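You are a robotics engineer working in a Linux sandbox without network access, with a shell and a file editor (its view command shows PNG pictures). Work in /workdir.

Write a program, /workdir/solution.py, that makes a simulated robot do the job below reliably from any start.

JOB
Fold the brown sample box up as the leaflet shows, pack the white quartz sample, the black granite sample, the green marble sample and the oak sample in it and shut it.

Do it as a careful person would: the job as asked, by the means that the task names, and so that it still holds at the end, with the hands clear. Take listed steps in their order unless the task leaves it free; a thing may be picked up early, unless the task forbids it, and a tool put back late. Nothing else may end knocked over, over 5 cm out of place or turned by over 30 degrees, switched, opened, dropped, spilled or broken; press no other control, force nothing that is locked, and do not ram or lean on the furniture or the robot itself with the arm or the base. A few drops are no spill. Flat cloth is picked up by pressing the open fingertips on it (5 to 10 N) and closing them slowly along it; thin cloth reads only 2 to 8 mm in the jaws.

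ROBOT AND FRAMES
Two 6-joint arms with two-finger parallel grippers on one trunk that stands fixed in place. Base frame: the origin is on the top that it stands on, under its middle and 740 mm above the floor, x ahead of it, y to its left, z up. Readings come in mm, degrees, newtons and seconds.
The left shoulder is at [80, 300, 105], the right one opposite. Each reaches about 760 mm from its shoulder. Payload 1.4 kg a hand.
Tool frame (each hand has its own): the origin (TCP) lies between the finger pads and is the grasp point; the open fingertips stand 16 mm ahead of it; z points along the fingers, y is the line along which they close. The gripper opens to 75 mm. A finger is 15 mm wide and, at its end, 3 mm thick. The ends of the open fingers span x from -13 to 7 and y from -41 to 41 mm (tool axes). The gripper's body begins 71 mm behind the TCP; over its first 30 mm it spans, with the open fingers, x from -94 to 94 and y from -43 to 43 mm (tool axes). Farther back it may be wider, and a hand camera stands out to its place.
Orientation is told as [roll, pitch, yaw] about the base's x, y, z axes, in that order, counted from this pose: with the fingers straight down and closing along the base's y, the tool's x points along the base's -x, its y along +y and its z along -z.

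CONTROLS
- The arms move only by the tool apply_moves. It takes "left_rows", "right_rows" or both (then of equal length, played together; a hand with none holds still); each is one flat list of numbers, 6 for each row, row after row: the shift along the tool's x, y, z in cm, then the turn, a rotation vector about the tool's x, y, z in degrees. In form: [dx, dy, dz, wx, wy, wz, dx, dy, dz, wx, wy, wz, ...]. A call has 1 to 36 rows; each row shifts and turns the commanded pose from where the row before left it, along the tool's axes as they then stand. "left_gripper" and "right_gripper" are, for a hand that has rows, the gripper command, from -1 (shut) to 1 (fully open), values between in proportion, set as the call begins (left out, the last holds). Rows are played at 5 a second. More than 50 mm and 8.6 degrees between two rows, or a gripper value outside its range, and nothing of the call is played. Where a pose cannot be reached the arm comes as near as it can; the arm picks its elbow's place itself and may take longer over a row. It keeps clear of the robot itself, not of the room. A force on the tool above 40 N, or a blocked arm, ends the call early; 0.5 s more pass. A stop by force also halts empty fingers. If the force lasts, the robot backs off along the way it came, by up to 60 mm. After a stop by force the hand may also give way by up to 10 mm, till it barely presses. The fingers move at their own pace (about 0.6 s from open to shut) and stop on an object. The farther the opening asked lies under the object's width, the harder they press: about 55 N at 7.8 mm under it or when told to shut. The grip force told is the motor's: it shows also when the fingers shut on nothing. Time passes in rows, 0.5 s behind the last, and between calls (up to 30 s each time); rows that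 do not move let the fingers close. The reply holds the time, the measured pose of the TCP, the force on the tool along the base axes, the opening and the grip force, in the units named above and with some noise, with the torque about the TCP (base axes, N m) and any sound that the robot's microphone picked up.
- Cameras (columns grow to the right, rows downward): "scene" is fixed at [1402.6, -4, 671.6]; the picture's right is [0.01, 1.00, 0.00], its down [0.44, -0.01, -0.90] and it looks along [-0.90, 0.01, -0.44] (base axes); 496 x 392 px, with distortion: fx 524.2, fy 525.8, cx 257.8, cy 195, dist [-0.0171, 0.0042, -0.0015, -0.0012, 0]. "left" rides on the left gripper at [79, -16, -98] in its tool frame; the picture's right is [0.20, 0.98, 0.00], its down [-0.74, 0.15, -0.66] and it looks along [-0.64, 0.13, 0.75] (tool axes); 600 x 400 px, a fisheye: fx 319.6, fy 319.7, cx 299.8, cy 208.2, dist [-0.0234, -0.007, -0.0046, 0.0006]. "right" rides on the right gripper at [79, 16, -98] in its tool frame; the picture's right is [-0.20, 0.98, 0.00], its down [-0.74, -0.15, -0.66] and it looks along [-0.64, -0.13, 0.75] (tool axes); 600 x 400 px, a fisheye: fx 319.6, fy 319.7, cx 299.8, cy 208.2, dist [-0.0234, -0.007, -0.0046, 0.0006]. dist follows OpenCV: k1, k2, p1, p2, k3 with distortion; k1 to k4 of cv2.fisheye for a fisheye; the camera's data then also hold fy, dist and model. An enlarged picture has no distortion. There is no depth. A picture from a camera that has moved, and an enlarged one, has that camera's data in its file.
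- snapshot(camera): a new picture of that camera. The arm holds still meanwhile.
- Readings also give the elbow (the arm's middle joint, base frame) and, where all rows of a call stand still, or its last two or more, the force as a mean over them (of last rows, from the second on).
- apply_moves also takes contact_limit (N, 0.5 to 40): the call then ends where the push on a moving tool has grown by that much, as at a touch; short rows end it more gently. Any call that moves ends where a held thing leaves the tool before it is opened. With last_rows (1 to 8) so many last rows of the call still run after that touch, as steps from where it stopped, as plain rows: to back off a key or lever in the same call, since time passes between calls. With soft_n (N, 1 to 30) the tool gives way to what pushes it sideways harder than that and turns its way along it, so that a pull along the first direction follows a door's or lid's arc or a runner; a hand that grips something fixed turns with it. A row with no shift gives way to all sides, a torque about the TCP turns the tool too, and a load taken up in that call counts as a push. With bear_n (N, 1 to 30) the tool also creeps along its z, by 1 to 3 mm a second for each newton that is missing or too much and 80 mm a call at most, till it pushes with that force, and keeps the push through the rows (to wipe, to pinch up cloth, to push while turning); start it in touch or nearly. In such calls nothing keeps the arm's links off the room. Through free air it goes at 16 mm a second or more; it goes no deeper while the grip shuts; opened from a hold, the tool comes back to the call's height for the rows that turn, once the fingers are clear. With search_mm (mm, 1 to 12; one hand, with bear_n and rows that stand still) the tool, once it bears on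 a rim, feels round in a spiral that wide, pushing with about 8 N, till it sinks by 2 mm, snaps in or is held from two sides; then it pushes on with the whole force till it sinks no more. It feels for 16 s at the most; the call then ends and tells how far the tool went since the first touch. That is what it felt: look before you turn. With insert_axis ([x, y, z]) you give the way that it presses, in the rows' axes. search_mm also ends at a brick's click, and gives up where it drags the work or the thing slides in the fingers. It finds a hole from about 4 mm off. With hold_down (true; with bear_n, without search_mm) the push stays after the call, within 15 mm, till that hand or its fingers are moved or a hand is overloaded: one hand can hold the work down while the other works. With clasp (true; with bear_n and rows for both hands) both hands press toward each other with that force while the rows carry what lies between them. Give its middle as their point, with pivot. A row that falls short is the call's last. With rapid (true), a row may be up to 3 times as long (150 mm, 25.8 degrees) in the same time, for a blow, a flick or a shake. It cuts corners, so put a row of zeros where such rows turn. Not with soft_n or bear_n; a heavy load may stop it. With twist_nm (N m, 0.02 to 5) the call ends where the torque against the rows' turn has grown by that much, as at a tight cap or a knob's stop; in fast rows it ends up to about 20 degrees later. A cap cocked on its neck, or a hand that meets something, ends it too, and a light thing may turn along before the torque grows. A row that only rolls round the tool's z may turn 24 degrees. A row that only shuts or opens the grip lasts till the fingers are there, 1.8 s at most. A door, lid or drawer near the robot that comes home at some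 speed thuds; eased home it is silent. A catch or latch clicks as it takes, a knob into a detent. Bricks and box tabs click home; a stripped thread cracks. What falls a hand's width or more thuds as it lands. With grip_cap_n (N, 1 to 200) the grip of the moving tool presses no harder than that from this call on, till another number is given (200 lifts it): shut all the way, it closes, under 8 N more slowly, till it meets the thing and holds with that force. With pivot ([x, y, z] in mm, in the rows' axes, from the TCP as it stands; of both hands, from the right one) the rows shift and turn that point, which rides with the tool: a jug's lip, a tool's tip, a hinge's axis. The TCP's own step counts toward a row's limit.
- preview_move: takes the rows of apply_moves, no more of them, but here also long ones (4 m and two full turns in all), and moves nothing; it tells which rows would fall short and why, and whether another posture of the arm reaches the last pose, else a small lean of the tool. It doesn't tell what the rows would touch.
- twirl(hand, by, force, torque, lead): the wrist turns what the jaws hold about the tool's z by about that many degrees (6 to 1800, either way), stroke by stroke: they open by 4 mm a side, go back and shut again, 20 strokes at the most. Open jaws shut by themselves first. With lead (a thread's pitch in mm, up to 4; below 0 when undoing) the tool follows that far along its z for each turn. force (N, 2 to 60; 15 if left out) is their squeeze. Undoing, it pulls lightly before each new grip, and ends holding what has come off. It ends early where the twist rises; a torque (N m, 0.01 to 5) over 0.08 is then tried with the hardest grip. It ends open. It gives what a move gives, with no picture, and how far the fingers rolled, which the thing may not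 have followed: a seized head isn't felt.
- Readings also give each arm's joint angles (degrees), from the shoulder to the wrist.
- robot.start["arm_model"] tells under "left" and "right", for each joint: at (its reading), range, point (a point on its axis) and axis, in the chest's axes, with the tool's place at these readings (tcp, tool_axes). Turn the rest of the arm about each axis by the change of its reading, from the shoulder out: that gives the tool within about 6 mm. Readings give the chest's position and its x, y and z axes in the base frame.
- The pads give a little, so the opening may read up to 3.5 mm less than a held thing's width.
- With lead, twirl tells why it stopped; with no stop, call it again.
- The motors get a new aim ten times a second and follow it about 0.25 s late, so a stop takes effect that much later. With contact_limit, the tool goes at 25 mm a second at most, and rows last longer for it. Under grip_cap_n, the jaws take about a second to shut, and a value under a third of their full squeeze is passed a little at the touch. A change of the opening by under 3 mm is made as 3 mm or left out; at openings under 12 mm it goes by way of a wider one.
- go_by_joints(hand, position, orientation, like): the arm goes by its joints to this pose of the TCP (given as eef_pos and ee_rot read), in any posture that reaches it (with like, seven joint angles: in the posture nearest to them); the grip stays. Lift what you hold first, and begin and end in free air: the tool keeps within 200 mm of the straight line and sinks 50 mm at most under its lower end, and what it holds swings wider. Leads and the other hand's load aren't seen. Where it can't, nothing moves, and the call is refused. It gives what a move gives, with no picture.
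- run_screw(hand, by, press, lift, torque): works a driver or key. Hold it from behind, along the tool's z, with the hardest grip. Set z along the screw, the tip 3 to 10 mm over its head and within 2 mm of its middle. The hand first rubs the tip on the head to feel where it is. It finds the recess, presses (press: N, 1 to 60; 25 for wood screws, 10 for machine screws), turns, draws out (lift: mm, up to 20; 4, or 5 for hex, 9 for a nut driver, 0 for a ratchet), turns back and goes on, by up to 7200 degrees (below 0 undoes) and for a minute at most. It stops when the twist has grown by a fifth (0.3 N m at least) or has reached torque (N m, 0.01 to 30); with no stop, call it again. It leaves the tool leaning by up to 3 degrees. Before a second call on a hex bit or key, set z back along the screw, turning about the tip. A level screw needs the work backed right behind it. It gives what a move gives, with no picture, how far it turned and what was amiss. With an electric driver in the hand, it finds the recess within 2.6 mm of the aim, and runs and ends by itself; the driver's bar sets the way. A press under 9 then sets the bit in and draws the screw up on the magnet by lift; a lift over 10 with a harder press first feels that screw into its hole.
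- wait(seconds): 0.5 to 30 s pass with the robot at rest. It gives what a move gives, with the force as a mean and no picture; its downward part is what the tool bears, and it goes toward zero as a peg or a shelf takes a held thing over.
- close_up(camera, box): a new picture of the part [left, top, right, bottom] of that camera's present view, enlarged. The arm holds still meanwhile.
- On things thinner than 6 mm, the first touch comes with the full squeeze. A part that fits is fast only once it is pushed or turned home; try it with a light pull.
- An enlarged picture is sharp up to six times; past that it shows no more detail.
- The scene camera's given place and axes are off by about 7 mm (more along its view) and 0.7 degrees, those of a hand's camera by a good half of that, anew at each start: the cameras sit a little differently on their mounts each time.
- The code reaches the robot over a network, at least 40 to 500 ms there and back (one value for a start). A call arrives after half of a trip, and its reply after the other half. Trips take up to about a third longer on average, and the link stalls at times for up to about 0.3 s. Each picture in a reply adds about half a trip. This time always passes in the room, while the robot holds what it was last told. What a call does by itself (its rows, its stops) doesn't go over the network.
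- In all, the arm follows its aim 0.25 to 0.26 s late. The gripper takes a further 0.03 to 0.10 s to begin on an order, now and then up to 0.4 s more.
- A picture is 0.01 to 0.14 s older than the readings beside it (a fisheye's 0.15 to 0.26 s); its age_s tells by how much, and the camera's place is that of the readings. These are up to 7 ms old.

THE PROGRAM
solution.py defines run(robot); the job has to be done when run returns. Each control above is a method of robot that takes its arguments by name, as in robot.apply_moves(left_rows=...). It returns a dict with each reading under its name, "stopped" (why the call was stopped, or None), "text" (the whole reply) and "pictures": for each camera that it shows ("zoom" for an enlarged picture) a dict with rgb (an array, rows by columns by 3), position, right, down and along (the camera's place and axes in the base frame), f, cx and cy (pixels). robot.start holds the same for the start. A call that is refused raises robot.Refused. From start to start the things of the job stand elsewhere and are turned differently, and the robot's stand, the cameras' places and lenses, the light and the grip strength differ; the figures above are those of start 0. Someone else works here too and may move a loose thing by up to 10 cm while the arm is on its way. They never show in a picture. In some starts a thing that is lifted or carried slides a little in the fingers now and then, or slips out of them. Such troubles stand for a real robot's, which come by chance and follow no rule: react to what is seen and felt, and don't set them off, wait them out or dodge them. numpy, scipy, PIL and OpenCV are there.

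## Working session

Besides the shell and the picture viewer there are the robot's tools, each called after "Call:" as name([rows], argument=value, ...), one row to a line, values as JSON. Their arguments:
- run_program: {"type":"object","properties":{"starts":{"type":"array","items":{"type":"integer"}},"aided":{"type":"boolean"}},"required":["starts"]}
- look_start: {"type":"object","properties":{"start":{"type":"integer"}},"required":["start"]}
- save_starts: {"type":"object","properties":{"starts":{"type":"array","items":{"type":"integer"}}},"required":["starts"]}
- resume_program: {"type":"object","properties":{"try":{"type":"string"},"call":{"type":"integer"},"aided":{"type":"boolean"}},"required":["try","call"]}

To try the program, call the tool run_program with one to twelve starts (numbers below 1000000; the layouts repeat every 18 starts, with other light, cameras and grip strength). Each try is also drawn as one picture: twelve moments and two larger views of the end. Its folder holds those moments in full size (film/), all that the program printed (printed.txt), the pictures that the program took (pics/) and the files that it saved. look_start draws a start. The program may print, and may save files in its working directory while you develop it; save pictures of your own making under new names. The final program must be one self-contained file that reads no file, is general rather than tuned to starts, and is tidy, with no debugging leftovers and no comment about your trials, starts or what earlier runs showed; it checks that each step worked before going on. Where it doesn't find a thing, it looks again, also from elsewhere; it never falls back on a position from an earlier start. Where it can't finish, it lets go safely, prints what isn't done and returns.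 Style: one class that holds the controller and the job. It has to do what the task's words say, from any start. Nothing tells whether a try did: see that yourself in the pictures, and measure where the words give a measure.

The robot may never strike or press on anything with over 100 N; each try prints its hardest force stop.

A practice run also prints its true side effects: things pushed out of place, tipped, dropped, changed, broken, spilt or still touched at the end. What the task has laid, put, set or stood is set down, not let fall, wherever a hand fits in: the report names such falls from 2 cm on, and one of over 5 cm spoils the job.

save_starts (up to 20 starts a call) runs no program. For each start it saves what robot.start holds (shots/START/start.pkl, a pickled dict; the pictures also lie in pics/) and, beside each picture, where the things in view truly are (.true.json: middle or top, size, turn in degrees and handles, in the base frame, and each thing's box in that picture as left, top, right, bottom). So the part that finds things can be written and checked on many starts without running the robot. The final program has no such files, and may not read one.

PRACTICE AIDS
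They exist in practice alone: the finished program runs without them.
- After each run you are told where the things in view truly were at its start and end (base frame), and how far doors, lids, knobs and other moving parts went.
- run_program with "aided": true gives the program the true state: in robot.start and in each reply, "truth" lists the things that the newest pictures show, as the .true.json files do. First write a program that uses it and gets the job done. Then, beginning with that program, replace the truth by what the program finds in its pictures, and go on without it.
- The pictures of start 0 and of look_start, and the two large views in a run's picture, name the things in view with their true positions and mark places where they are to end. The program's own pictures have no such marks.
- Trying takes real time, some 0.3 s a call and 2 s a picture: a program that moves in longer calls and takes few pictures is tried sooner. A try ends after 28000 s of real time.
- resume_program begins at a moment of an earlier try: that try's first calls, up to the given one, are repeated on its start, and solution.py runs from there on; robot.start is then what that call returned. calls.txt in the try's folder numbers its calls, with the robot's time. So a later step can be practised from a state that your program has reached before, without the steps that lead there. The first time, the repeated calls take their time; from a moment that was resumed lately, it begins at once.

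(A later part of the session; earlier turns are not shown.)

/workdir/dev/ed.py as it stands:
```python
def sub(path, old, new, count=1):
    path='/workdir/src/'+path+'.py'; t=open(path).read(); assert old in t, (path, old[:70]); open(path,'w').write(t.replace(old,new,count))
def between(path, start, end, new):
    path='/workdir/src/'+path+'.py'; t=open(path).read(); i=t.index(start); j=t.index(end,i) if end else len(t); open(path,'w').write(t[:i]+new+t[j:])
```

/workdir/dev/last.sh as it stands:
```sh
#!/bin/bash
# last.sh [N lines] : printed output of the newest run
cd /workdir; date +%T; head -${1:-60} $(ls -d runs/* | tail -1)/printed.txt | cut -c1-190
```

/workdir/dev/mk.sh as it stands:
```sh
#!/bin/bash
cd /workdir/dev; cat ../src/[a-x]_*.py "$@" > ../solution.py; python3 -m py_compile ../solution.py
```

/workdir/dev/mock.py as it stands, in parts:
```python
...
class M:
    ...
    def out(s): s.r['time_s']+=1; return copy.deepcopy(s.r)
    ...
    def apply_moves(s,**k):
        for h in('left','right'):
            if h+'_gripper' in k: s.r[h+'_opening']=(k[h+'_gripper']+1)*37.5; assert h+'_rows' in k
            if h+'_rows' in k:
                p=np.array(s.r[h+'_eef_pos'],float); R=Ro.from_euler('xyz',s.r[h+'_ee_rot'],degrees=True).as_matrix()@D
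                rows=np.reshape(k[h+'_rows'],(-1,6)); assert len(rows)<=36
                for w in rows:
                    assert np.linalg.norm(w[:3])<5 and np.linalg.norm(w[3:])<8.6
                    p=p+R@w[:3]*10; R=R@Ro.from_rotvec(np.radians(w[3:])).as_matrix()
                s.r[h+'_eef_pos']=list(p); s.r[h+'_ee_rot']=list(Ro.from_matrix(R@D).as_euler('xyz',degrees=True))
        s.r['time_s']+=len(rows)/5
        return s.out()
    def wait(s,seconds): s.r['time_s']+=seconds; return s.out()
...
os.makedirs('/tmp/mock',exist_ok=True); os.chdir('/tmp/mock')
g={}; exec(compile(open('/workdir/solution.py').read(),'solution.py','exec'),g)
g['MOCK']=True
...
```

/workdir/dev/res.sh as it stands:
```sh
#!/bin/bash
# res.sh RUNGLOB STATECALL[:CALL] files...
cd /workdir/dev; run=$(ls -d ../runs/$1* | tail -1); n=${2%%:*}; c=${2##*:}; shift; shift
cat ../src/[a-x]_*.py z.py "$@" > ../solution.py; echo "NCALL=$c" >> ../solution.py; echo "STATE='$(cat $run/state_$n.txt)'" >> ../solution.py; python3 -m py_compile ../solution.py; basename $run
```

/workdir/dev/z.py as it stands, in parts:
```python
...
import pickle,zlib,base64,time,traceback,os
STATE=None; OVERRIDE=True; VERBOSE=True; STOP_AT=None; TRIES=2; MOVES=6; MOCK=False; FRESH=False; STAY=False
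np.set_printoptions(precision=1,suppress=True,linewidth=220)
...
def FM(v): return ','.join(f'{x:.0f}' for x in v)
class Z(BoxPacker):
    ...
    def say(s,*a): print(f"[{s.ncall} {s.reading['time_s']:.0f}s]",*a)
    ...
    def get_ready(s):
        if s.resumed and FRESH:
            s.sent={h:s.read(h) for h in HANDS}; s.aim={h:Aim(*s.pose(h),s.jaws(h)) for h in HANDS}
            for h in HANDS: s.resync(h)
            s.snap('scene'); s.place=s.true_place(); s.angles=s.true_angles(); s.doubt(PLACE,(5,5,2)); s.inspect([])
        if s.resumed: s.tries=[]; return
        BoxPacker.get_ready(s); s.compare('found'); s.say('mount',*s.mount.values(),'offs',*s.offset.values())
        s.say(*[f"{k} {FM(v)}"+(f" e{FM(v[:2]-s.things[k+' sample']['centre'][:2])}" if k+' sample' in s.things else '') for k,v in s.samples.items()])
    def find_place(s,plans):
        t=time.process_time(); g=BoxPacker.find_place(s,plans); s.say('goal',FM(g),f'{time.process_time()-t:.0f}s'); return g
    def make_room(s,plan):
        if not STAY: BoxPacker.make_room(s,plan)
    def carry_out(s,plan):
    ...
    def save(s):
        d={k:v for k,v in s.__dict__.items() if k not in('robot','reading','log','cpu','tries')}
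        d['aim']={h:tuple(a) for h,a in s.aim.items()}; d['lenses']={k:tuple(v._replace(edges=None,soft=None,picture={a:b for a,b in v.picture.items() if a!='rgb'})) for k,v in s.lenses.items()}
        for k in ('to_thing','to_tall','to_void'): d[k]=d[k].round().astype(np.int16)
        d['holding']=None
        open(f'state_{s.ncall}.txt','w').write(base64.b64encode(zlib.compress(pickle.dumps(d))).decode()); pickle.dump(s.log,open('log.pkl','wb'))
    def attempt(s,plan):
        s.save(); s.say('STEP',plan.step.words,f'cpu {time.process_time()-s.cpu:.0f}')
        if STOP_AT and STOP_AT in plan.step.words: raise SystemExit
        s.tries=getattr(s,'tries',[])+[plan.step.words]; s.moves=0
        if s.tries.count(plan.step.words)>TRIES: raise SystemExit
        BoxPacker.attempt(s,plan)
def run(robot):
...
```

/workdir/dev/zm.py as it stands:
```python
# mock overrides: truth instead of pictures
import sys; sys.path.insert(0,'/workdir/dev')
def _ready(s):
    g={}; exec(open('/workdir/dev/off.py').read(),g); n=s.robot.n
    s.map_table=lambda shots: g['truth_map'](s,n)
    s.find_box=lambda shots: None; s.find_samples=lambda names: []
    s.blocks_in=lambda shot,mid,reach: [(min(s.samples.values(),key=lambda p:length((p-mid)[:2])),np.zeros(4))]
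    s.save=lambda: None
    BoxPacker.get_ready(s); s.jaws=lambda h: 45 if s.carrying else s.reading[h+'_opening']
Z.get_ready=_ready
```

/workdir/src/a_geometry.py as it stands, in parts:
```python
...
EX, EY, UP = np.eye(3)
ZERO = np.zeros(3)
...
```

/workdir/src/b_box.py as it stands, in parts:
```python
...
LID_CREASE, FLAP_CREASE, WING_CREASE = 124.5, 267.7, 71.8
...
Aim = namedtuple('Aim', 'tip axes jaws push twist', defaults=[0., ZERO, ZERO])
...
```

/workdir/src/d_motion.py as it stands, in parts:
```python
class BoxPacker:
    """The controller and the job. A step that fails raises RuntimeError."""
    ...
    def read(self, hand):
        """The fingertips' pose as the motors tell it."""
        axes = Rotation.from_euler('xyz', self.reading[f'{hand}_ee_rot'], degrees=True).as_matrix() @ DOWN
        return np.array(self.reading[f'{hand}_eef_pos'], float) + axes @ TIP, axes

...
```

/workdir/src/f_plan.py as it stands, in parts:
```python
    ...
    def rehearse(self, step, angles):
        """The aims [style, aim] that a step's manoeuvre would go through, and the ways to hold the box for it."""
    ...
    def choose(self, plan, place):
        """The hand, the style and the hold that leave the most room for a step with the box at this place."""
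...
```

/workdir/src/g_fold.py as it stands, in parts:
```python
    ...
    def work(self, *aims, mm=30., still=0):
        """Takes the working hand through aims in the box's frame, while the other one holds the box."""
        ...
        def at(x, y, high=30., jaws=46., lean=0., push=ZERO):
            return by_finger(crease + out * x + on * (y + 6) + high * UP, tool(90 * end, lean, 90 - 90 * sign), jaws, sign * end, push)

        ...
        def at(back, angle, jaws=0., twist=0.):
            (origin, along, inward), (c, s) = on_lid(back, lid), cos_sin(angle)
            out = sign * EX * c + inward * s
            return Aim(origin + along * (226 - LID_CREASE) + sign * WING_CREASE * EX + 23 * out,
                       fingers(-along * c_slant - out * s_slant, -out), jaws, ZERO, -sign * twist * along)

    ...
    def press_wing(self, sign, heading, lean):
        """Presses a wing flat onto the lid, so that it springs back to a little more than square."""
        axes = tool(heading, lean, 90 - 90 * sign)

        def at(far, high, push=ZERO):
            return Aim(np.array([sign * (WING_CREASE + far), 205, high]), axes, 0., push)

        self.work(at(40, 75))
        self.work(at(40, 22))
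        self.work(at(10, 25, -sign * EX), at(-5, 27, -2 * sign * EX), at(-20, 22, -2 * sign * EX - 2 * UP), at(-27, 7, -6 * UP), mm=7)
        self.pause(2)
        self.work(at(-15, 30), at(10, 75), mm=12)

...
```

```bash
cd /workdir; python3 - <<'EOF'
p='dev/z.py'; t=open(p).read()
def sub(a,b):
    global t
    assert a in t,a
    t=t.replace(a,b)
sub("if s.resumed: s.tries=[]; return","if s.resumed: s.tries=Counter(); s.__dict__.update(SET); return")
sub("FRESH=False; STAY=False","FRESH=False; STAY=False; SET={}; STEPS=99")
sub("""s.say('goal',FM(g),f'{time.process_time()-t:.0f}s'); return g""","""s.say('goal',g[0] is not None and FM(g[0]),f'{g[1]:.0f} {time.process_time()-t:.0f}s'); return g""")
sub("""    def make_room(s,plan):
        if not STAY: BoxPacker.make_room(s,plan)""","""    def make_room(s,group):
        if not STAY: return BoxPacker.make_room(s,group)
        return max((s.rehearse(step,s.angles) for step in group),key=lambda p:s.choose(p,s.place).room)""")
sub("""    def attempt(s,plan):
        s.save(); s.say('STEP',plan.step.words,f'cpu {time.process_time()-s.cpu:.0f}')
        if STOP_AT and STOP_AT in plan.step.words: raise SystemExit
        s.tries=getattr(s,'tries',[])+[plan.step.words]; s.moves=0
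        if s.tries.count(plan.step.words)>TRIES: raise SystemExit
        BoxPacker.attempt(s,plan)""","""    def attempt(s,group):
        s.save(); s.say('STEP',group[0].words,len(group),f'cpu {time.process_time()-s.cpu:.0f}')
        if STOP_AT and STOP_AT in group[0].words or sum(s.tries.values())>=STEPS: raise SystemExit
        s.moves=0
        if max(s.tries[q.words] for q in group)>=TRIES: raise SystemExit
        BoxPacker.attempt(s,group)""")
open(p,'w').write(t)
p='dev/mock.py'; t=open(p).read()
sub("s.r['time_s']+=len(rows)/5\n        return s.out()","s.r['time_s']+=len(rows)/5\n        return dict(s.out(),text='heard: click' if k.get('grip_cap_n',200)<20 else '')")
open(p,'w').write(t)
EOF
dev/mk.sh z.py zm.py; time OMP_NUM_THREADS=1 python3 dev/mock.py run 6 2>&1 | cut -c1-170 | tail -70
```

```text
--- start 6
[16 29s] STEP fold the left side up 2 cpu 7
[16 29s] DO fold the right side up  left (-1,) room 26 hold -25,0,2 z62,-0,-79 up0,62
[40 85s] STEP fold the left side up 1 cpu 11
[40 85s] DO fold the left side up  right (1,) room 15 hold 25,0,2 z-62,0,-79 up-44,44
[64 142s] STEP fold the left front ear in 4 cpu 14
[64 142s] DO fold the right front ear in  left () room 20 hold -35,20,2 z44,-0,-90 up0,-44
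[79 180s] STEP fold the left front ear in 3 cpu 18
[79 180s] goal 280,-20,80 15 9s
[79 180s] DO move the box 280,-20,80 left (180, -1, 25) room 40 
[91 206s] DO fold the left front ear in  right () room 23 hold 35,20,2 z-31,-31,-90 up-31,-31
[106 245s] STEP fold the left back ear in 2 cpu 35
[106 245s] DO fold the left back ear in  right () room 18 hold 35,-20,2 z-31,31,-90 up-31,-31
[121 290s] STEP fold the right back ear in 1 cpu 38
[121 290s] goal 260,-60,-150 20 1s
[121 290s] DO move the box 260,-120,170 right (180, -1, 0) room 40 
[133 316s] DO move the box 240,-100,-160 left (180, 1, 25) room 40 
[145 338s] DO move the box 260,-60,-150 left (180, 1, 12) room 40 
[157 362s] DO fold the right back ear in  right () room 21 hold -35,-20,2 z44,44,-79 up-44,-44
[172 400s] STEP crease the wall top 1 cpu 54
[172 400s] DO crease the wall top  left (1,) room 34 hold 0,25,2 z-0,-62,-79 up-44,44
[194 452s] STEP fold the front wall up 1 cpu 58
[194 452s] DO fold the front wall up  left (-1,) room 21 hold 0,5,2 z-0,-62,-79 up-62,0
[217 502s] STEP lock the front wall 1 cpu 62
[217 502s] DO lock the front wall  left (1,) room 33 hold 0,25,2 z-0,-62,-79 up-44,44
[240 545s] heard: click
[241 548s] heard: click
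[242 549s] heard: click
[243 552s] heard: click
[252 573s] STEP fold the back wall up 1 cpu 65
[252 573s] DO fold the back wall up  right (1, 50) room 14 
[266 610s] STEP bend the left wing 2 cpu 68
[266 610s] goal 420,-20,140 31 2s
[266 610s] DO move the box 420,-20,140 left (-90, 1, 20) room 40 
[278 633s] DO bend the left wing  right (0,) room 40 hold 0,-40,2 z-21,0,-98 up0,21
[296 675s] STEP bend the right wing 1 cpu 78
[296 675s] DO bend the right wing  right (15,) room 40 hold 0,-40,2 z-21,0,-98 up0,21
[314 724s] STEP bend the flap 1 cpu 82
[314 724s] DO bend the flap  right (1, 20) room 31 hold 0,-40,2 z-21,0,-98 up0,21
[332 775s] STEP set the left wing 2 cpu 86
[332 775s] DO set the left wing  right (180, 0) room 34 hold 40,112,2 z-62,0,-79 up-44,-44
[347 808s] STEP set the right wing 1 cpu 90
[347 808s] DO set the right wing  left (90, 15) room 40 hold -40,112,2 z15,15,-98 up15,-15
[362 848s] STEP pack the white quartz sample 1 cpu 93
[362 848s] DO pack the white quartz sample  right (270, 24) room 40 
[377 877s] STEP pack the black granite sample 1 cpu 97
[377 877s] DO pack the black granite sample  left (90, 0) room 35 
[392 912s] STEP pack the green marble sample 1 cpu 100
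[392 912s] DO pack the green marble sample  left (180, 24) room 40 
[407 939s] STEP pack the oak sample 1 cpu 104
[407 939s] DO pack the oak sample  left (180, 12) room 40 
[422 970s] STEP shut the lid 1 cpu 108
[422 970s] DO shut the lid  left (135, -60, 30) room 18 hold 0,-21,87 z-0,-42,-91 up0,42
[438 1009s] END cpu 111
time 1009
real	1m51.976s
user	1m47.463s
sys	0m4.229s
```

```bash
cd /workdir; ls runs/076*/ | head -20; cp solution.py /tmp/mock_solution.py; sed -i "s#open('/workdir/solution.py')#open(os.environ.get('SOL','/workdir/solution.py'))#" dev/mock.py; (SOL=/tmp/mock_solution.py OMP_NUM_THREADS=1 nice python3 dev/mock.py run 0,1,2,3,4,5,7,8,9,10,11,12,13,14,15,16,17 > /tmp/mock_all.txt 2>&1 &) ; cat > dev/e41.py <<'EOF'
SET=dict(locked=True); TRIES=2
EOF
dev/res.sh 076 387 e41.py; tail -5 runs/076*/calls.txt | cut -c1-150
```

```text
calls.txt
film
film.png
log.pkl
pics
printed.txt
solution.py
state_387.txt
076_start0
383 888.8 s apply_moves
384 890.9 s apply_moves
385 893.4 s apply_moves
386 895.3 s apply_moves
387 897.8 s apply_moves
```

Call:
resume_program(try="076_start0", call=387, aided=true)

```text
start 0: the program ran to its end; ended at 1288 s after 150 calls; force stops 0; side effects: none; picture: runs/078_start0/film.png
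truly, at the start (base frame, mm): brown sample box middle [181.0, -24.0, 2.0], turned 44.0 degrees; white quartz sample middle [527.0, 187.0, 14.0], turned -154.0 degrees; brown sample box inside top [179.0, -23.0, 3.0], turned 44.0 degrees; black granite sample middle [410.0, 230.0, 14.0], turned -154.0 degrees; green marble sample middle [458.0, 147.0, 14.0], turned -146.0 degrees; oak sample middle [479.0, 270.0, 14.0], turned -153.0 degrees; blue sample tray middle [469.0, 209.0, 6.0], turned -150.0 degrees; brown sample box inner wall middle [288.0, -136.0, 2.0], turned to 0.0 degrees (shut 90.0, open 0.0); brown sample box wall top middle [269.0, -116.0, 2.0], turned to -0.0 degrees (shut 90.0, open 0.0); brown sample box front wall middle [250.0, -97.0, 2.0], turned to -0.0 degrees (shut 90.0, open 0.0); brown sample box left front ear middle [179.0, -167.0, 2.0], turned to -0.0 degrees (shut 90.0, open 0.0); brown sample box right back ear middle [183.0, 118.0, 2.0], turned to 0.0 degrees (shut 90.0, open 0.0); brown sample box right front ear middle [324.0, -28.0, 2.0], turned to -0.0 degrees (shut 90.0, open 0.0); brown sample box right side middle [253.0, 46.0, 2.0], turned to -0.0 degrees (shut 90.0, open 0.0); brown sample box right lid wing middle [107.0, 182.0, 2.0], turned to 0.0 degrees (shut 90.0, open 0.0); brown sample box left side middle [108.0, -94.0, 2.0], turned to -0.0 degrees (shut 90.0, open 0.0)
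truly, at the end (base frame, mm): brown sample box middle [268.0, 134.0, 2.0], turned -171.0 degrees; white quartz sample middle [527.0, 187.0, 14.0], turned -154.0 degrees; brown sample box inside top [268.0, 132.0, 3.0], turned -171.0 degrees; black granite sample middle [410.0, 230.0, 14.0], turned -154.0 degrees; green marble sample middle [458.0, 147.0, 14.0], turned -146.0 degrees; oak sample middle [479.0, 270.0, 14.0], turned -153.0 degrees; brown sample box right lid wing middle [229.0, -72.0, 29.0], turned to 98.2 degrees (shut 90.0, open 0.0); brown sample box lid middle [297.0, -60.0, 11.0], turned to -0.3 degrees (shut 90.0, open 0.0); brown sample box left lid wing middle [374.0, -50.0, 29.0], turned to 73.5 degrees (shut 90.0, open 0.0); brown sample box right back ear middle [230.0, 55.0, 26.0], turned to 92.7 degrees (shut 90.0, open 0.0); brown sample box back wall middle [283.0, 34.0, 4.0], turned to 4.8 degrees (shut 90.0, open 0.0); brown sample box lid flap middle [309.0, -137.0, 35.0], turned to 64.6 degrees (shut 90.0, open 0.0); brown sample box left back ear middle [328.0, 69.0, 26.0], turned to 90.3 degrees (shut 90.0, open 0.0); brown sample box right side middle [192.0, 123.0, 26.0], turned to 89.5 degrees (shut 90.0, open 0.0); brown sample box left side middle [344.0, 145.0, 26.0], turned to 88.9 degrees (shut 90.0, open 0.0); brown sample box wall top middle [257.0, 207.0, 50.0], turned to 83.5 degrees (shut 90.0, open 0.0)
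truly, parts that move: brown sample box inner wall turns from 90 (shut) to 0 (open) degrees: 0 at the start, 0 to 109.6 on the way, 95.6 at the end; brown sample box wall top turns from 90 (shut) to 0 (open) degrees: -0 at the start, -0 to 84.2 on the way, 83.5 at the end; brown sample box front wall turns from 90 (shut) to 0 (open) degrees: -0 at the start, -0 to 90.4 on the way, 89.4 at the end; brown sample box left front ear turns from 90 (shut) to 0 (open) degrees: -0 at the start, -0 to 89.6 on the way, 89.6 at the end; brown sample box right back ear turns from 90 (shut) to 0 (open) degrees: 0 at the start, 0 to 99.3 on the way, 92.7 at the end; brown sample box right front ear turns from 90 (shut) to 0 (open) degrees: -0 at the start, -0 to 89.9 on the way, 89.6 at the end; brown sample box right side turns from 90 (shut) to 0 (open) degrees: -0 at the start, -0 to 89.6 on the way, 89.5 at the end; brown sample box right lid wing turns from 90 (shut) to 0 (open) degrees: 0 at the start, 0 to 172 on the way, 98.2 at the end
378 r0.55/286 BW 18/18 flap 63/65
[492 1164s] STEP set the left wing 2 cpu 42
[492 1164s] DO set the left wing  right (270, 0) room 25 hold 40,112,2 z-31,31,-90 up-0,44
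[495 1174s] track at 266,136,-170 err -1,-3,-1 s0.62/377 l0.50/166
[498 1186s] track at 265,136,-170 err 0,-3,-0 r0.25/167 BW 18/0
[499 1188s]    -111,204,76 e1,-1,1 F-0,0,-1 op0 H-1,1,-13 | BW=0 RBE=99 | box -0,-3,0
[500 1189s]    -113,204,25 e-1,-1,3 F-0,0,-1 op0 H-1,1,-13 | | box -0,-3,0
[501 1193s]    -69,200,7 e-24,-5,-0 F3,-0,-4 op0 H-1,1,-13 | LLW=108 | box -0,-3,0
[503 1199s]    -82,205,76 e0,0,1 F0,-0,-0 op0 H-1,1,-13 | flap=65 LLW=74 | box -2,-1,-1
[507 1207s] track at 267,135,-171 err -0,-3,-1 s0.57/365 l0.45/258 LLW 91/74
[507 1207s] measure True 2 s0.57/365 l0.46/256 LLW 72 BW 3
[507 1207s] inspect at 267,135,-171 err -0,-3,-1 s0.57/365 l0.46/256 BW 3/2 LLW 72/74
[507 1207s] STEP set the left wing 2 cpu 48
[507 1207s] DO set the right wing  right (270, 15) room 35 hold -40,112,2 z21,-0,-98 up0,-21
[510 1215s] track at 267,135,-171 err -0,-3,-1 s0.60/357 l0.47/158
[513 1225s] track at 267,135,-171 err -0,-3,-1 r0.45/162
[514 1228s]    113,205,75 e1,-0,-0 F-0,0,-0 op0 H0,-0,-12 | BW=2 RBE=93 | box -1,-3,1
[515 1229s]    112,204,23 e0,-1,1 F-1,0,-1 op0 H0,-0,-12 | | box -1,-3,1
[516 1233s]    53,207,7 e8,2,-0 F-2,-0,-8 op0 H0,-0,-12 | RLW=172 | box -1,-2,1
[518 1238s]    83,206,72 e1,1,-3 F0,-0,2 op0 H0,-0,-12 | RLW=98 | box -1,-2,1
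[522 1246s] track at 267,134,-171 err -1,-2,-0 s0.60/352 r0.53/329
[522 1246s] measure True 2 s0.59/352 r0.53/329 RLW 99 BW 3
[522 1246s] inspect at 267,134,-171 err -1,-2,-0 s0.59/352 r0.53/329 BW 3/4 RLW 99/98
[522 1246s] STEP set the left wing 1 cpu 54
[522 1246s] DO set the left wing  right (270, 0) room 21 hold 40,112,2 z-62,0,-79 up-44,44
[525 1254s] track at 267,134,-171 err -1,-2,-0 s0.60/347 l0.53/246
[528 1264s] track at 267,134,-171 err -1,-2,-0 r0.30/190
[529 1267s]    -111,206,78 e1,1,3 F-0,0,-1 op0 H-2,0,-15 | | box -2,-2,0
[530 1268s]    -112,206,25 e-0,1,3 F-0,0,-1 op0 H-2,0,-15 | | box -2,-2,0
[531 1272s]    -70,200,9 e-25,-5,2 F3,-1,-5 op0 H-2,0,-15 | LLW=108 | box -2,-2,0
[533 1278s]    -81,206,76 e1,1,1 F0,-0,-0 op0 H-2,0,-15 | LLW=74 | box -3,-2,0
[537 1286s] track at 268,134,-171 err -1,-3,-1 s0.53/351 r0.51/223 LLW 96/74
[537 1286s] measure True 2 s0.53/351 r0.52/223 LLW 72 BW 6
[537 1286s] inspect at 268,134,-171 err -1,-3,-1 s0.53/351 r0.52/223 BW 6/5 LLW 72/74
[537 1286s] STEP set the left wing 1 cpu 60
[537 1286s] END cpu 60
```

```bash
cd /workdir; dev/last.sh 75; cat /tmp/mock_all.txt | grep -v STEP | cut -c1-140 | head -50
```

```text
09:22:27
[387 898s] STEP fold the back wall up 1 cpu 0
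[387 898s] goal 260,140,-170 32 2s
[387 898s] DO move the box 320,0,70 right (-90, -1, 35) room 40 
[390 905s] track at 315,45,43 err -5,-1,-1 s0.43/317 r0.50/187 WT 69/84 IW 107/95
[391 909s]    -15,-73,71 e0,0,-1 F-0,-0,0 op32  | WT=84 IW=95 | box 4,-3,1
[392 911s]    -13,-73,24 e2,1,2 F0,-0,-1 op32  | | box 4,-3,1
[393 913s]    -13,-73,23 e2,1,1 F0,-0,-0 op9  | | box 5,-2,1
[394 916s]    -0,-112,23 e1,0,1 F0,-0,-0 op9  | | box -17,-42,28
[395 918s]    -0,-111,23 e1,0,1 F0,-0,-0 op32  | | box -17,-42,28
[396 919s]    -1,-111,69 e-0,0,-3 F-1,-0,1 op32  | | box -17,-42,28
[399 921s] track at 325,2,70 err -3,-3,-0 s0.51/340 r0.53/299 WT 70/83 IW 107/96
[399 921s] measure True 2 s0.51/340 r0.54/298
[399 921s] inspect at 325,2,70 err -3,-4,-0 s0.51/340 r0.54/298 WT 70/83 IW 107/96
[399 921s] DO move the box 320,40,140 left (-90, 1, 20) room 25 
[402 931s] track at 325,2,70 err -3,-3,-0 s0.52/251 l0.49/208
[403 935s]    15,-74,73 e0,-1,1 F-0,0,-0 op32  | | box 4,-2,0
[404 937s]    15,-74,25 e0,-0,3 F-0,-0,-1 op32  | | box 4,-2,0
[405 939s]    15,-74,24 e0,-0,2 F-0,-0,-1 op9  | | box 4,-1,0
[406 942s]    112,1,25 e-1,-4,3 F0,0,-1 op9  | | box 41,13,70
[407 944s]    111,2,25 e-1,-4,3 F0,0,-1 op32  | | box 41,13,70
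[408 945s]    113,7,70 e1,1,-2 F-0,0,1 op32  | | box 41,13,70
[411 947s] track at 324,41,140 err -3,-3,-1 s0.58/345 l0.54/303
[411 947s] measure True 2 s0.58/345 l0.54/303
[411 947s] inspect at 324,41,140 err -2,-3,-1 s0.58/345 l0.54/303
[411 947s] DO move the box 260,140,-170 left (-90, 1, 20) room 25 
[414 954s] track at 324,41,140 err -3,-3,-1 s0.58/323 l0.48/214
[415 958s]    16,-73,71 e1,1,-1 F0,0,0 op32  | | box 0,-4,1
[416 960s]    14,-73,24 e-1,0,2 F-0,0,-1 op32  | | box 0,-4,1
[417 962s]    14,-72,23 e-1,1,1 F-0,-0,-1 op9  | IW=98 | box 0,-3,1
[418 966s]    175,-72,24 e-5,0,2 F0,-0,-1 op9  | | box 109,-41,52
[419 968s]    176,-73,24 e-4,-0,2 F0,-0,-1 op32  | | box 109,-41,52
[420 969s]    180,-72,71 e1,0,-1 F0,-0,0 op32  | | box 109,-41,52
[423 972s] track at 265,140,-169 err -2,-3,-1 s0.58/341 l0.49/268
[423 972s] measure True 2 s0.58/341 l0.49/268
[423 972s] inspect at 265,140,-169 err -2,-3,-1 s0.58/341 l0.49/268
[423 972s] DO fold the back wall up  right (1, 35) room 27 
[426 980s] track at 265,140,-169 err -2,-3,-1 s0.57/332 r0.53/213
[427 984s]    14,-73,73 e-1,1,1 F-0,-0,-0 op36  | | box -2,-3,1
[428 986s]    14,-72,18 e-1,2,-4 F0,0,1 op36  | | box -2,-3,1
[429 988s]    14,-72,18 e-1,2,-4 F0,-0,1 op8  | | box -3,1,1
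[430 994s]    15,98,155 e-0,-1,8 F-0,0,-1 op8  | BW=88 | box -2,82,0
[432 1008s]    15,-73,20 e-0,0,-1 F0,0,0 op8  | BW=39 | box -2,0,0
[433 1009s]    14,-73,23 e-1,0,1 F-0,-0,-0 op36  | IW=96 | box -2,0,0
[434 1011s]    14,-73,70 e-1,1,-2 F0,0,1 op36  | | box -2,0,0
[437 1014s] track at 265,137,-170 err -2,-3,-1 s0.59/352 r0.50/250
[437 1014s] measure True 2 s0.59/352 r0.50/250 BW 39
[437 1014s] inspect at 265,137,-170 err -2,-3,-1 s0.59/352 r0.50/250 BW 39/38
[437 1014s] STEP bend the left wing 2 cpu 23
[437 1014s] DO bend the left wing  right (0,) room 40 hold 0,-40,2 z-21,0,-98 up15,15
[440 1023s] track at 265,137,-170 err -1,-3,-1 s0.60/351 l0.49/206
[443 1032s] track at 265,137,-170 err -1,-3,-1 r0.48/97
[444 1035s]    -96,238,129 e-1,0,2 F-0,-1,-0 op40 H-1,-0,-14 | | box -2,-3,1
[445 1036s]    -97,196,93 e-2,1,-1 F0,-0,-0 op40 H-1,-0,-14 | | box -2,-3,1
[446 1038s]    -96,195,93 e-1,1,-0 F-0,-0,-0 op2 H-1,-0,-14 | | box -2,-3,1
[447 1043s]    -60,172,118 e-3,0,0 F-0,-0,0 op2 H-1,-0,-14 | flap=-16 LLW=128 | box -2,-3,1
[449 1050s]    -79,182,112 e-2,2,1 F0,-1,-0 op2 H-1,-0,-14 | flap=-5 LLW=77 | box -2,-3,1
[450 1051s]    -78,182,112 e-1,1,1 F-0,-1,-0 op24 H-1,-0,-14 | LLW=74 | box -2,-3,1
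[451 1053s]    -78,224,144 e-1,-0,-1 F0,0,0 op24 H-1,-0,-14 | | box -2,-3,1
[455 1061s] track at 265,137,-170 err -1,-4,-1 s0.56/346 l0.50/237
[455 1061s] measure True 2 s0.56/345 l0.50/237 LLW 75 BW 39
[455 1061s] inspect at 265,137,-170 err -1,-4,-1 s0.56/345 l0.50/237 BW 39/39 LLW 75/74
[455 1061s] STEP bend the right wing 1 cpu 29
[455 1061s] DO bend the right wing  right (30,) room 18 hold 0,-40,2 z15,15,-98 up-21,-0
[458 1067s] track at 265,137,-170 err -2,-4,-1 s0.55/341 l0.47/219
[462 1083s] track at 265,137,-170 err -1,-4,-1 r0.42/149
[463 1085s]    122,231,124 e-1,-1,1 F1,1,0 op40 H-0,0,-14 | | box -2,-4,1
[464 1087s]    94,193,95 e-1,-1,1 F1,2,1 op40 H-0,0,-14 | | box -2,-4,1
[465 1089s]    94,193,95 e-1,-1,1 F1,2,1 op2 H-0,0,-14 | | box -2,-4,1
[466 1094s]    58,172,118 e1,0,0 F0,-0,0 op2 H-0,0,-14 | RLW=129 | box -2,-4,1
[468 1100s]    76,178,113 e-1,-3,2 F-0,0,-0 op2 H-0,0,-14 | RLW=76 | box -2,-4,1
[469 1102s]    77,180,111 e-1,-1,-1 F0,0,1 op24 H-0,0,-14 | RLW=74 | box -2,-4,1
[470 1103s]    84,201,159 e0,-0,-3 F0,1,2 op24 H-0,0,-14 | | box -2,-4,1
[474 1112s] track at 265,137,-170 err -1,-4,-1 s0.60/344 r0.56/279
[474 1112s] measure True 2 s0.59/344 r0.56/279 RLW 69 BW 39
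[474 1112s] inspect at 265,137,-170 err -1,-4,-1 s0.59/344 r0.56/279 BW 39/38 RLW 69/74
--- start 0
[16 29s] DO fold the right side up  left (-1,) room 31 hold -25,0,2 z44,44,-79 up0,-62
[40 93s] goal 220,0,90 21 7s
[40 93s] DO move the box 220,0,90 left (0, 1, 0) room 40 
[52 116s] DO fold the left side up  right (1,) room 19 hold 25,0,2 z-62,0,-79 up-44,44
[76 173s] DO fold the left front ear in  right () room 28 hold 35,20,2 z-31,-31,-90 up-31,-31
[91 214s] DO fold the right front ear in  left () room 14 hold -35,20,2 z31,-31,-90 up-31,31
[106 254s] DO fold the left back ear in  right () room 14 hold 35,-20,2 z-44,44,-79 up-44,-44
[121 297s] DO fold the right back ear in  left () room 14 hold -35,-20,2 z44,44,-79 up-44,44
[136 340s] goal 260,-120,-10 35 3s
[136 340s] DO move the box 260,-120,-10 left (0, 1, 25) room 33 
[148 364s] DO crease the wall top  right (1,) room 14 hold 0,25,2 z31,-31,-90 up-31,-31
[170 412s] DO fold the front wall up  right (1,) room 22 hold 0,5,2 z-0,-62,-79 up-62,0
[193 460s] DO lock the front wall  right (1,) room 26 hold 0,25,2 z-0,-62,-79 up-44,44
[216 501s] heard: click
[217 503s] heard: click
[218 505s] heard: click
[219 507s] heard: click
[228 528s] DO fold the back wall up  left (-1, 35) room 28 
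[242 567s] DO bend the right wing  left (0,) room 37 hold 0,-40,2 z15,-15,-98 up-15,-15
[260 610s] DO bend the left wing  left (30,) room 11 hold 0,-40,2 z15,-15,-98 up-15,-15
[278 654s] DO bend the flap  left (1, 0) room 18 hold 0,-40,2 z21,-0,-98 up-21,-0
[296 698s] DO set the left wing  left (0, 25) room 36 hold 40,112,2 z0,21,-98 up-15,15
[311 732s] DO set the right wing  left (270, 0) room 21 hold -40,112,2 z62,-0,-79 up-44,-44
[326 769s] DO pack the white quartz sample  left (270, 12) room 40 
[341 797s] DO pack the black granite sample  left (270, 24) room 40 
[356 825s] DO pack the green marble sample  left (270, 24) room 40 
[371 853s] DO pack the oak sample  left (270, 24) room 40 
[386 881s] DO shut the lid  right (270, -90, 0) room 35 hold 0,-21,87 z-0,-42,-91 up0,-42
[402 919s] END cpu 100
time 919
--- start 1
[16 29s] DO fold the left side up  right (1,) room 30 hold 25,0,2 z-44,-44,-79 up-0,-62
[40 85s] DO fold the right side up  left (-1,) room 21 hold -25,0,2 z62,-0,-79 up-44,-44
[64 141s] goal 280,-40,70 16 10s
[64 141s] DO move the box 280,-40,70 left (0, 1, 12) room 40 
[76 165s] DO fold the left front ear in  right () room 15 hold 35,20,2 z-31,-31,-90 up-31,-31
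[91 205s] DO fold the left back ear in  right () room 18 hold 35,-20,2 z-44,0,-90 up-31,-31
[106 248s] goal 200,140,-10 20 4s
[106 248s] DO move the box 200,140,-10 left (0, 1, 25) room 39 
[118 273s] DO fold the right back ear in  left () room 24 hold -35,-20,2 z0,44,-90 up-31,-31
[133 312s] DO fold the right front ear in  left () room 14 hold -35,20,2 z31,31,-90 up-31,-31
[148 354s] DO crease the wall top  right (-1,) room 27 hold 0,25,2 z-15,-15,-98 up15,-15
[171 413s] DO fold the front wall up  right (1,) room 22 hold 0,5,2 z-0,-62,-79 up-62,0
[194 463s] DO lock the front wall  right (-1,) room 18 hold 0,25,2 z-31,-31,-90 up-0,-44
[218 508s] heard: click
[219 511s] heard: click
[220 513s] heard: click
[221 515s] heard: click
[230 534s] goal 220,140,-170 31 2s
```

View /workdir/runs/078_start0/film.png

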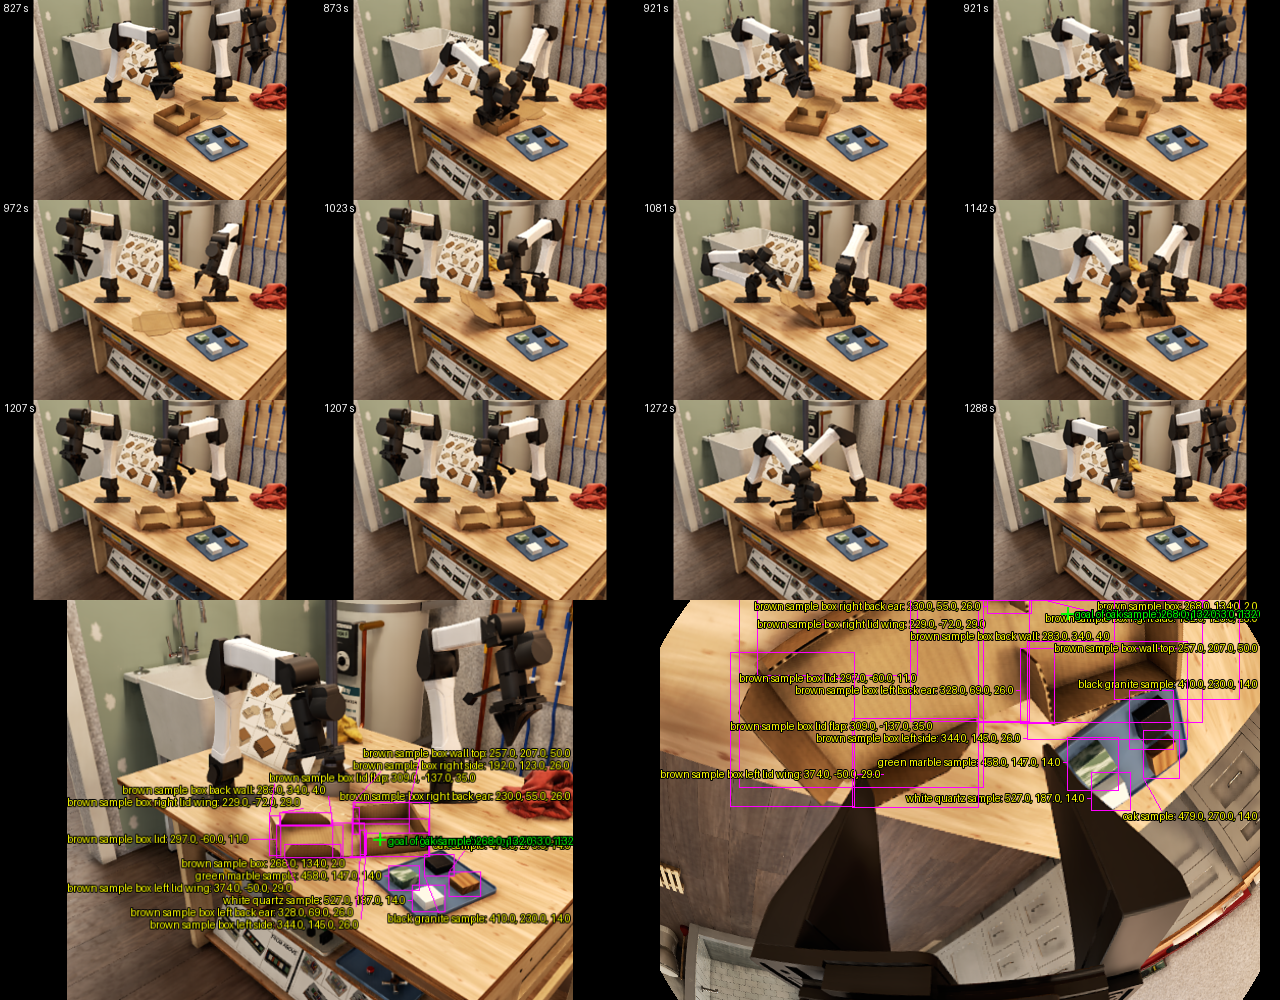

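```bash
cd /workdir; cat > /tmp/p3.py <<'EOF'
import sys; sys.path.insert(0,'/workdir/dev')
from ed import *
sub('g_fold',"""        self.work(at(10, 25, -sign * EX), at(-5, 27, -2 * sign * EX), at(-20, 22, -2 * sign * EX - 2 * UP), at(-27, 7, -6 * UP), mm=7)
""","""        self.work(at(10, 25, 1), at(-5, 27, 4), at(-20, 23, 4, 1), mm=7, still=2)
        self.work(at(-26, 15, 3, 3), at(-27, 7, 1, 6), mm=5)
""")
sub('g_fold',"""        def at(far, high, push=ZERO):
            return Aim(np.array([sign * (WING_CREASE + far), 205, high]), axes, 0., push)
""","""        def at(far, high, inward=0., down=0.):
            return Aim(np.array([sign * (WING_CREASE + far), 205, high]), axes, 0., np.array([-sign * inward, 0, -down]))
""")
EOF
python3 /tmp/p3.py; echo "TRIES=2" > dev/e41.py; dev/res.sh 078 537 e41.py
```

```text
078_start0
```

Call:
resume_program(try="078_start0", call=537, aided=true)

```text
start 0: the program ran to its end; ended at 1532 s after 109 calls; force stops 0; side effects: sample box lid is still touched; picture: runs/079_start0/film.png
truly, at the start (base frame, mm): brown sample box middle [181.0, -24.0, 2.0], turned 44.0 degrees; white quartz sample middle [527.0, 187.0, 14.0], turned -154.0 degrees; brown sample box inside top [179.0, -23.0, 3.0], turned 44.0 degrees; black granite sample middle [410.0, 230.0, 14.0], turned -154.0 degrees; green marble sample middle [458.0, 147.0, 14.0], turned -146.0 degrees; oak sample middle [479.0, 270.0, 14.0], turned -153.0 degrees; blue sample tray middle [469.0, 209.0, 6.0], turned -150.0 degrees; brown sample box inner wall middle [288.0, -136.0, 2.0], turned to 0.0 degrees (shut 90.0, open 0.0); brown sample box wall top middle [269.0, -116.0, 2.0], turned to -0.0 degrees (shut 90.0, open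 0.0); brown sample box front wall middle [250.0, -97.0, 2.0], turned to -0.0 degrees (shut 90.0, open 0.0); brown sample box left front ear middle [179.0, -167.0, 2.0], turned to -0.0 degrees (shut 90.0, open 0.0); brown sample box right back ear middle [183.0, 118.0, 2.0], turned to 0.0 degrees (shut 90.0, open 0.0); brown sample box right front ear middle [324.0, -28.0, 2.0], turned to -0.0 degrees (shut 90.0, open 0.0); brown sample box right side middle [253.0, 46.0, 2.0], turned to -0.0 degrees (shut 90.0, open 0.0); brown sample box right lid wing middle [107.0, 182.0, 2.0], turned to 0.0 degrees (shut 90.0, open 0.0); brown sample box left side middle [108.0, -94.0, 2.0], turned to -0.0 degrees (shut 90.0, open 0.0)
truly, at the end (base frame, mm): brown sample box middle [241.0, 282.0, 2.0], turned -169.0 degrees; white quartz sample middle [527.0, 187.0, 14.0], turned -154.0 degrees; brown sample box inside top [241.0, 280.0, 3.0], turned -169.0 degrees; black granite sample middle [217.0, 243.0, 13.0], turned -170.0 degrees; green marble sample middle [265.0, 309.0, 13.0], turned -167.0 degrees; oak sample middle [207.0, 303.0, 13.0], turned -170.0 degrees; brown sample box lid middle [256.0, 204.0, 121.0], turned to 5.5 degrees (shut 90.0, open 0.0); brown sample box back wall middle [256.0, 205.0, 26.0], turned to 85.2 degrees (shut 90.0, open 0.0); brown sample box right lid wing middle [184.0, 209.0, 124.0], turned to 98.0 degrees (shut 90.0, open 0.0); brown sample box left lid wing middle [320.0, 234.0, 124.0], turned to 98.9 degrees (shut 90.0, open 0.0); brown sample box right back ear middle [205.0, 202.0, 26.0], turned to 92.3 degrees (shut 90.0, open 0.0); brown sample box left back ear middle [304.0, 220.0, 26.0], turned to 90.5 degrees (shut 90.0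, open 0.0); brown sample box lid flap middle [252.0, 222.0, 201.0], turned to 64.6 degrees (shut 90.0, open 0.0); brown sample box right side middle [166.0, 268.0, 26.0], turned to 89.4 degrees (shut 90.0, open 0.0); brown sample box left side middle [317.0, 296.0, 26.0], turned to 88.9 degrees (shut 90.0, open 0.0); brown sample box wall top middle [227.0, 354.0, 50.0], turned to 83.6 degrees (shut 90.0, open 0.0)
truly, parts that move: brown sample box inner wall turns from 90 (shut) to 0 (open) degrees: 0 at the start, 0 to 98.2 on the way, 95.5 at the end; brown sample box wall top turns from 90 (shut) to 0 (open) degrees: -0 at the start, -0 to 83.9 on the way, 83.6 at the end; brown sample box front wall turns from 90 (shut) to 0 (open) degrees: -0 at the start, -0 to 90.4 on the way, 89.4 at the end; brown sample box left front ear turns from 90 (shut) to 0 (open) degrees: -0 at the start, -0 to 89.9 on the way, 89.6 at the end; brown sample box right back ear turns from 90 (shut) to 0 (open) degrees: 0 at the start, 0 to 99.3 on the way, 92.3 at the end; brown sample box right front ear turns from 90 (shut) to 0 (open) degrees: -0 at the start, -0 to 89.8 on the way, 89.6 at the end; brown sample box right side turns from 90 (shut) to 0 (open) degrees: -0 at the start, -0 to 89.6 on the way, 89.4 at the end; brown sample box right lid wing turns from 90 (shut) to 0 (open) degrees: 0 at the start, 0 to 172 on the way, 98 at the end
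dling of the above exception, another exception occurred:

Traceback (most recent call last):
  File "solution.py", line 1812, in run
    self.attempt(group)
    ~~~~~~~~~~~~^^^^^^^
  File "solution.py", line 1910, in attempt
    BoxPacker.attempt(s,group)
    ~~~~~~~~~~~~~~~~~^^^^^^^^^
  File "solution.py", line 1793, in attempt
    self.back_off()
    ~~~~~~~~~~~~~^^
  File "solution.py", line 1780, in back_off
    self.resync(hand)
    ~~~~~~~~~~~^^^^^^
  File "solution.py", line 714, in resync
    self.call('go_by_joints', hand=hand, position=(tip - axes @ TIP).tolist(),
    ~~~~~~~~~^^^^^^^^^^^^^^^^^^^^^^^^^^^^^^^^^^^^^^^^^^^^^^^^^^^^^^^^^^^^^^^^^
  File "solution.py", line 1843, in call
    r=BoxPacker.call(s,control,**k); s.ncall+=1; s.truth(r)
  File "solution.py", line 683, in call
    reply = getattr(self.robot, control)(**arguments)
Refused: it found no way there; nothing moved

During handling of the above exception, another exception occurred:

Traceback (most recent call last):
  File "solution.py", line 1913, in run
    try: d.run()
         ~~~~~^^
  File "solution.py", line 1815, in run
    self.back_off()
    ~~~~~~~~~~~~~^^
  File "solution.py", line 1780, in back_off
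    self.resync(hand)
    ~~~~~~~~~~~^^^^^^
  File "solution.py", line 714, in resync
    self.call('go_by_joints', hand=hand, position=(tip - axes @ TIP).tolist(),
    ~~~~~~~~~^^^^^^^^^^^^^^^^^^^^^^^^^^^^^^^^^^^^^^^^^^^^^^^^^^^^^^^^^^^^^^^^^
  File "solution.py", line 1843, in call
    r=BoxPacker.call(s,control,**k); s.ncall+=1; s.truth(r)
  File "solution.py", line 683, in call
    reply = getattr(self.robot, control)(**arguments)
Refused: it found no way there; nothing moved
[644 1531s] END cpu 38
```

```bash
cd /workdir; dev/last.sh 85
```

```text
09:35:32
[537 1288s] STEP set the left wing 1 cpu 0
[537 1288s] DO set the left wing  right (180, 0) room 21 hold 40,112,2 z-44,0,-90 up44,0
[540 1296s] track at 268,134,-171 err -1,-3,-1 s0.59/347 l0.50/284
[543 1306s] track at 268,134,-171 err -1,-3,-1 r0.28/98
[544 1308s]    -111,205,77 e1,0,2 F-0,-0,-1 op0 H-1,0,-13 | BW=5 | box -1,-3,1
[545 1309s]    -112,205,24 e0,-0,2 F0,0,-1 op0 H-1,0,-13 | | box -1,-3,1
[546 1313s]    -38,208,24 e14,3,1 F2,-0,-1 op0 H-3,0,-13 | LLW=151 | box -1,-2,0
[547 1315s]    -34,208,9 e11,3,2 F-0,-1,-7 op0 H-1,0,-13 | LLW=172 | box -1,-2,0
[549 1320s]    -81,204,76 e1,-1,1 F-0,0,-0 op0 H-1,0,-13 | LLW=99 | box -1,-2,0
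[553 1330s] track at 268,134,-172 err -0,-3,-0 s0.58/351 r0.56/227
[553 1330s] measure True 2 s0.58/351 r0.56/227 LLW 99 BW 6
[553 1330s] inspect at 268,134,-172 err -0,-3,-0 s0.58/351 r0.56/227 BW 6/6 LLW 99/99
[553 1330s] STEP pack the white quartz sample 1 cpu 6
[553 1330s] DO pack the white quartz sample  left (90, 24) room 40 
Trying to pack the white quartz sample: the white quartz sample is not where it was.
[562 1352s] track at 268,134,-172 err -0,-3,-0 s0.59/347 r0.54/301
[562 1352s] measure True 2 s0.59/347 r0.54/301
[562 1352s] inspect at 268,134,-172 err -0,-3,-0 s0.59/347 r0.54/301
[562 1352s] STEP pack the black granite sample 1 cpu 10
[562 1352s] DO pack the black granite sample  left (90, 0) room 40 
[570 1370s] track at 268,134,-172 err -1,-3,-0 s0.62/337 l0.53/137
[571 1374s]    32,32,70 e2,0,-1 F-0,-0,1 op44  | | box -1,-3,0
[572 1376s]    31,33,12 e1,1,5 F-1,-0,-4 op44  | | box -1,-3,0
[573 1377s]    32,32,11 e2,-0,2 F-0,-0,-1 op54  | | box -1,-3,0
[574 1379s]    31,30,78 e1,-2,-1 F-0,0,1 op54  | | box -1,-3,0
[577 1383s] track at 268,134,-172 err -0,-3,-0 s0.59/347 l0.54/289
[577 1383s] measure True 2 s0.59/347 l0.54/289
[577 1383s] inspect at 268,134,-172 err -0,-3,-0 s0.59/347 l0.54/289
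[577 1383s] STEP pack the green marble sample 1 cpu 14
[577 1383s] DO pack the green marble sample  left (90, 0) room 40 
[585 1399s] track at 268,134,-172 err -0,-3,-0 s0.58/315 l0.48/177
[586 1403s]    -28,-26,68 e2,-0,-3 F-0,0,2 op45  | | box -1,-3,0
[587 1405s]    -29,-25,12 e1,1,4 F-1,-0,-3 op45  | | box -1,-3,0
[588 1407s]    -29,-26,11 e1,-0,2 F-0,-0,-1 op54  | | box -1,-3,0
[589 1408s]    -28,-27,77 e2,-1,-2 F-0,0,1 op54  | | box -1,-3,0
[592 1412s] track at 268,134,-172 err -0,-3,-0 s0.59/347 l0.53/287
[592 1412s] measure True 2 s0.59/347 l0.53/286
[592 1412s] inspect at 268,134,-172 err -0,-3,-0 s0.59/347 l0.53/286
[592 1412s] STEP pack the oak sample 1 cpu 19
[592 1412s] DO pack the oak sample  left (180, 0) room 40 
[600 1430s] track at 268,134,-172 err -0,-3,-0 s0.59/336 l0.53/224
[601 1434s]    30,-27,72 e-0,-1,1 F0,0,-1 op44  | | box -1,-3,0
[602 1436s]    30,-27,12 e0,-1,4 F0,1,-4 op44  | | box -1,-3,0
[603 1437s]    31,-27,10 e1,-1,1 F-0,0,-1 op54  | | box -1,-3,0
[604 1439s]    31,-28,77 e1,-2,-2 F-0,0,1 op54  | | box -1,-3,0
[607 1441s] track at 268,134,-172 err -0,-3,-0 s0.59/347 l0.54/290
[607 1441s] measure True 2 s0.58/347 l0.54/290
[607 1441s] inspect at 268,134,-172 err -0,-3,-0 s0.58/347 l0.54/290
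[607 1441s] STEP shut the lid 1 cpu 24
[607 1441s] DO shut the lid  left (270, -90, 0) room 34 hold 0,-21,87 z-0,-42,-91 up0,42
[610 1448s] track at 268,134,-172 err -0,-3,-0 s0.57/347 r0.53/176
[613 1462s] track at 255,223,-172 err 13,-92,-0 l0.24/100 lid 70/5
[613 1462s] OVERRIDE place
Trying to shut the lid: the box has been moved.
[622 1478s] track at 252,241,-172 err 1,-4,-1 s0.52/231 l0.49/203 BW 95/40 lid 82/0
[622 1478s] measure True 2 s0.51/231 l0.50/202 BW 99 lid 81
[622 1478s] inspect at 252,241,-172 err 1,-4,-1 s0.51/231 l0.50/202 BW 99/40 lid 81/0
[622 1478s] OVERRIDE angles
[622 1478s] STEP shut the lid 1 cpu 29
[622 1478s] goal 260,180,-170 14 2s
[622 1478s] DO move the box 260,180,-170 left (-90, 1, 0) room 10 
[625 1486s] track at 252,241,-172 err 1,-3,-1 s0.55/304 l0.50/236
[626 1490s]    15,-73,72 e-0,1,0 F0,-0,-0 op32  | BW=40 | box 1,-4,1
[627 1492s]    14,-73,23 e-1,1,1 F0,-0,-1 op32  | | box 1,-4,1
[628 1494s]    14,-73,23 e-1,0,1 F0,-0,-1 op9  | | box 1,-4,1
[629 1497s]    20,-18,23 e1,-3,1 F0,1,-1 op8  | | box 2,50,4
[630 1499s]    20,-18,23 e1,-3,1 F0,1,-1 op32  | | box 2,50,4
[631 1500s]    20,-15,69 e1,-0,-3 F-0,-0,3 op32  | | box 2,50,4
[634 1503s] track at 258,188,-169 err 0,-4,-1 s0.56/330 l0.55/302
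[634 1503s] measure True 2 s0.57/330 l0.56/302
[634 1503s] inspect at 258,188,-169 err 0,-4,-1 s0.57/330 l0.56/302
[634 1503s] DO shut the lid  left (225, -90, 0) room 16 hold 0,-21,87 z-0,-42,-91 up0,42
[637 1510s] track at 258,188,-169 err 0,-4,-1 s0.56/329 r0.54/122
[640 1522s] track at 241,282,-169 err 17,-98,-1 l0.29/82 lid 70/6
[640 1522s] OVERRIDE place
Trying to shut the lid: the box has been moved.
Not done: could not shut the lid or go on from there, since it found no way there; nothing moved.
Traceback (most recent call last):
  File "solution.py", line 1789, in attempt
    self.carry_out(plan)
    ~~~~~~~~~~~~~~^^^^^^
  File "solution.py", line 1891, in carry_out
    BoxPacker.carry_out(s,plan)
    ~~~~~~~~~~~~~~~~~~~^^^^^^^^
  File "solution.py", line 1765, in carry_out
```

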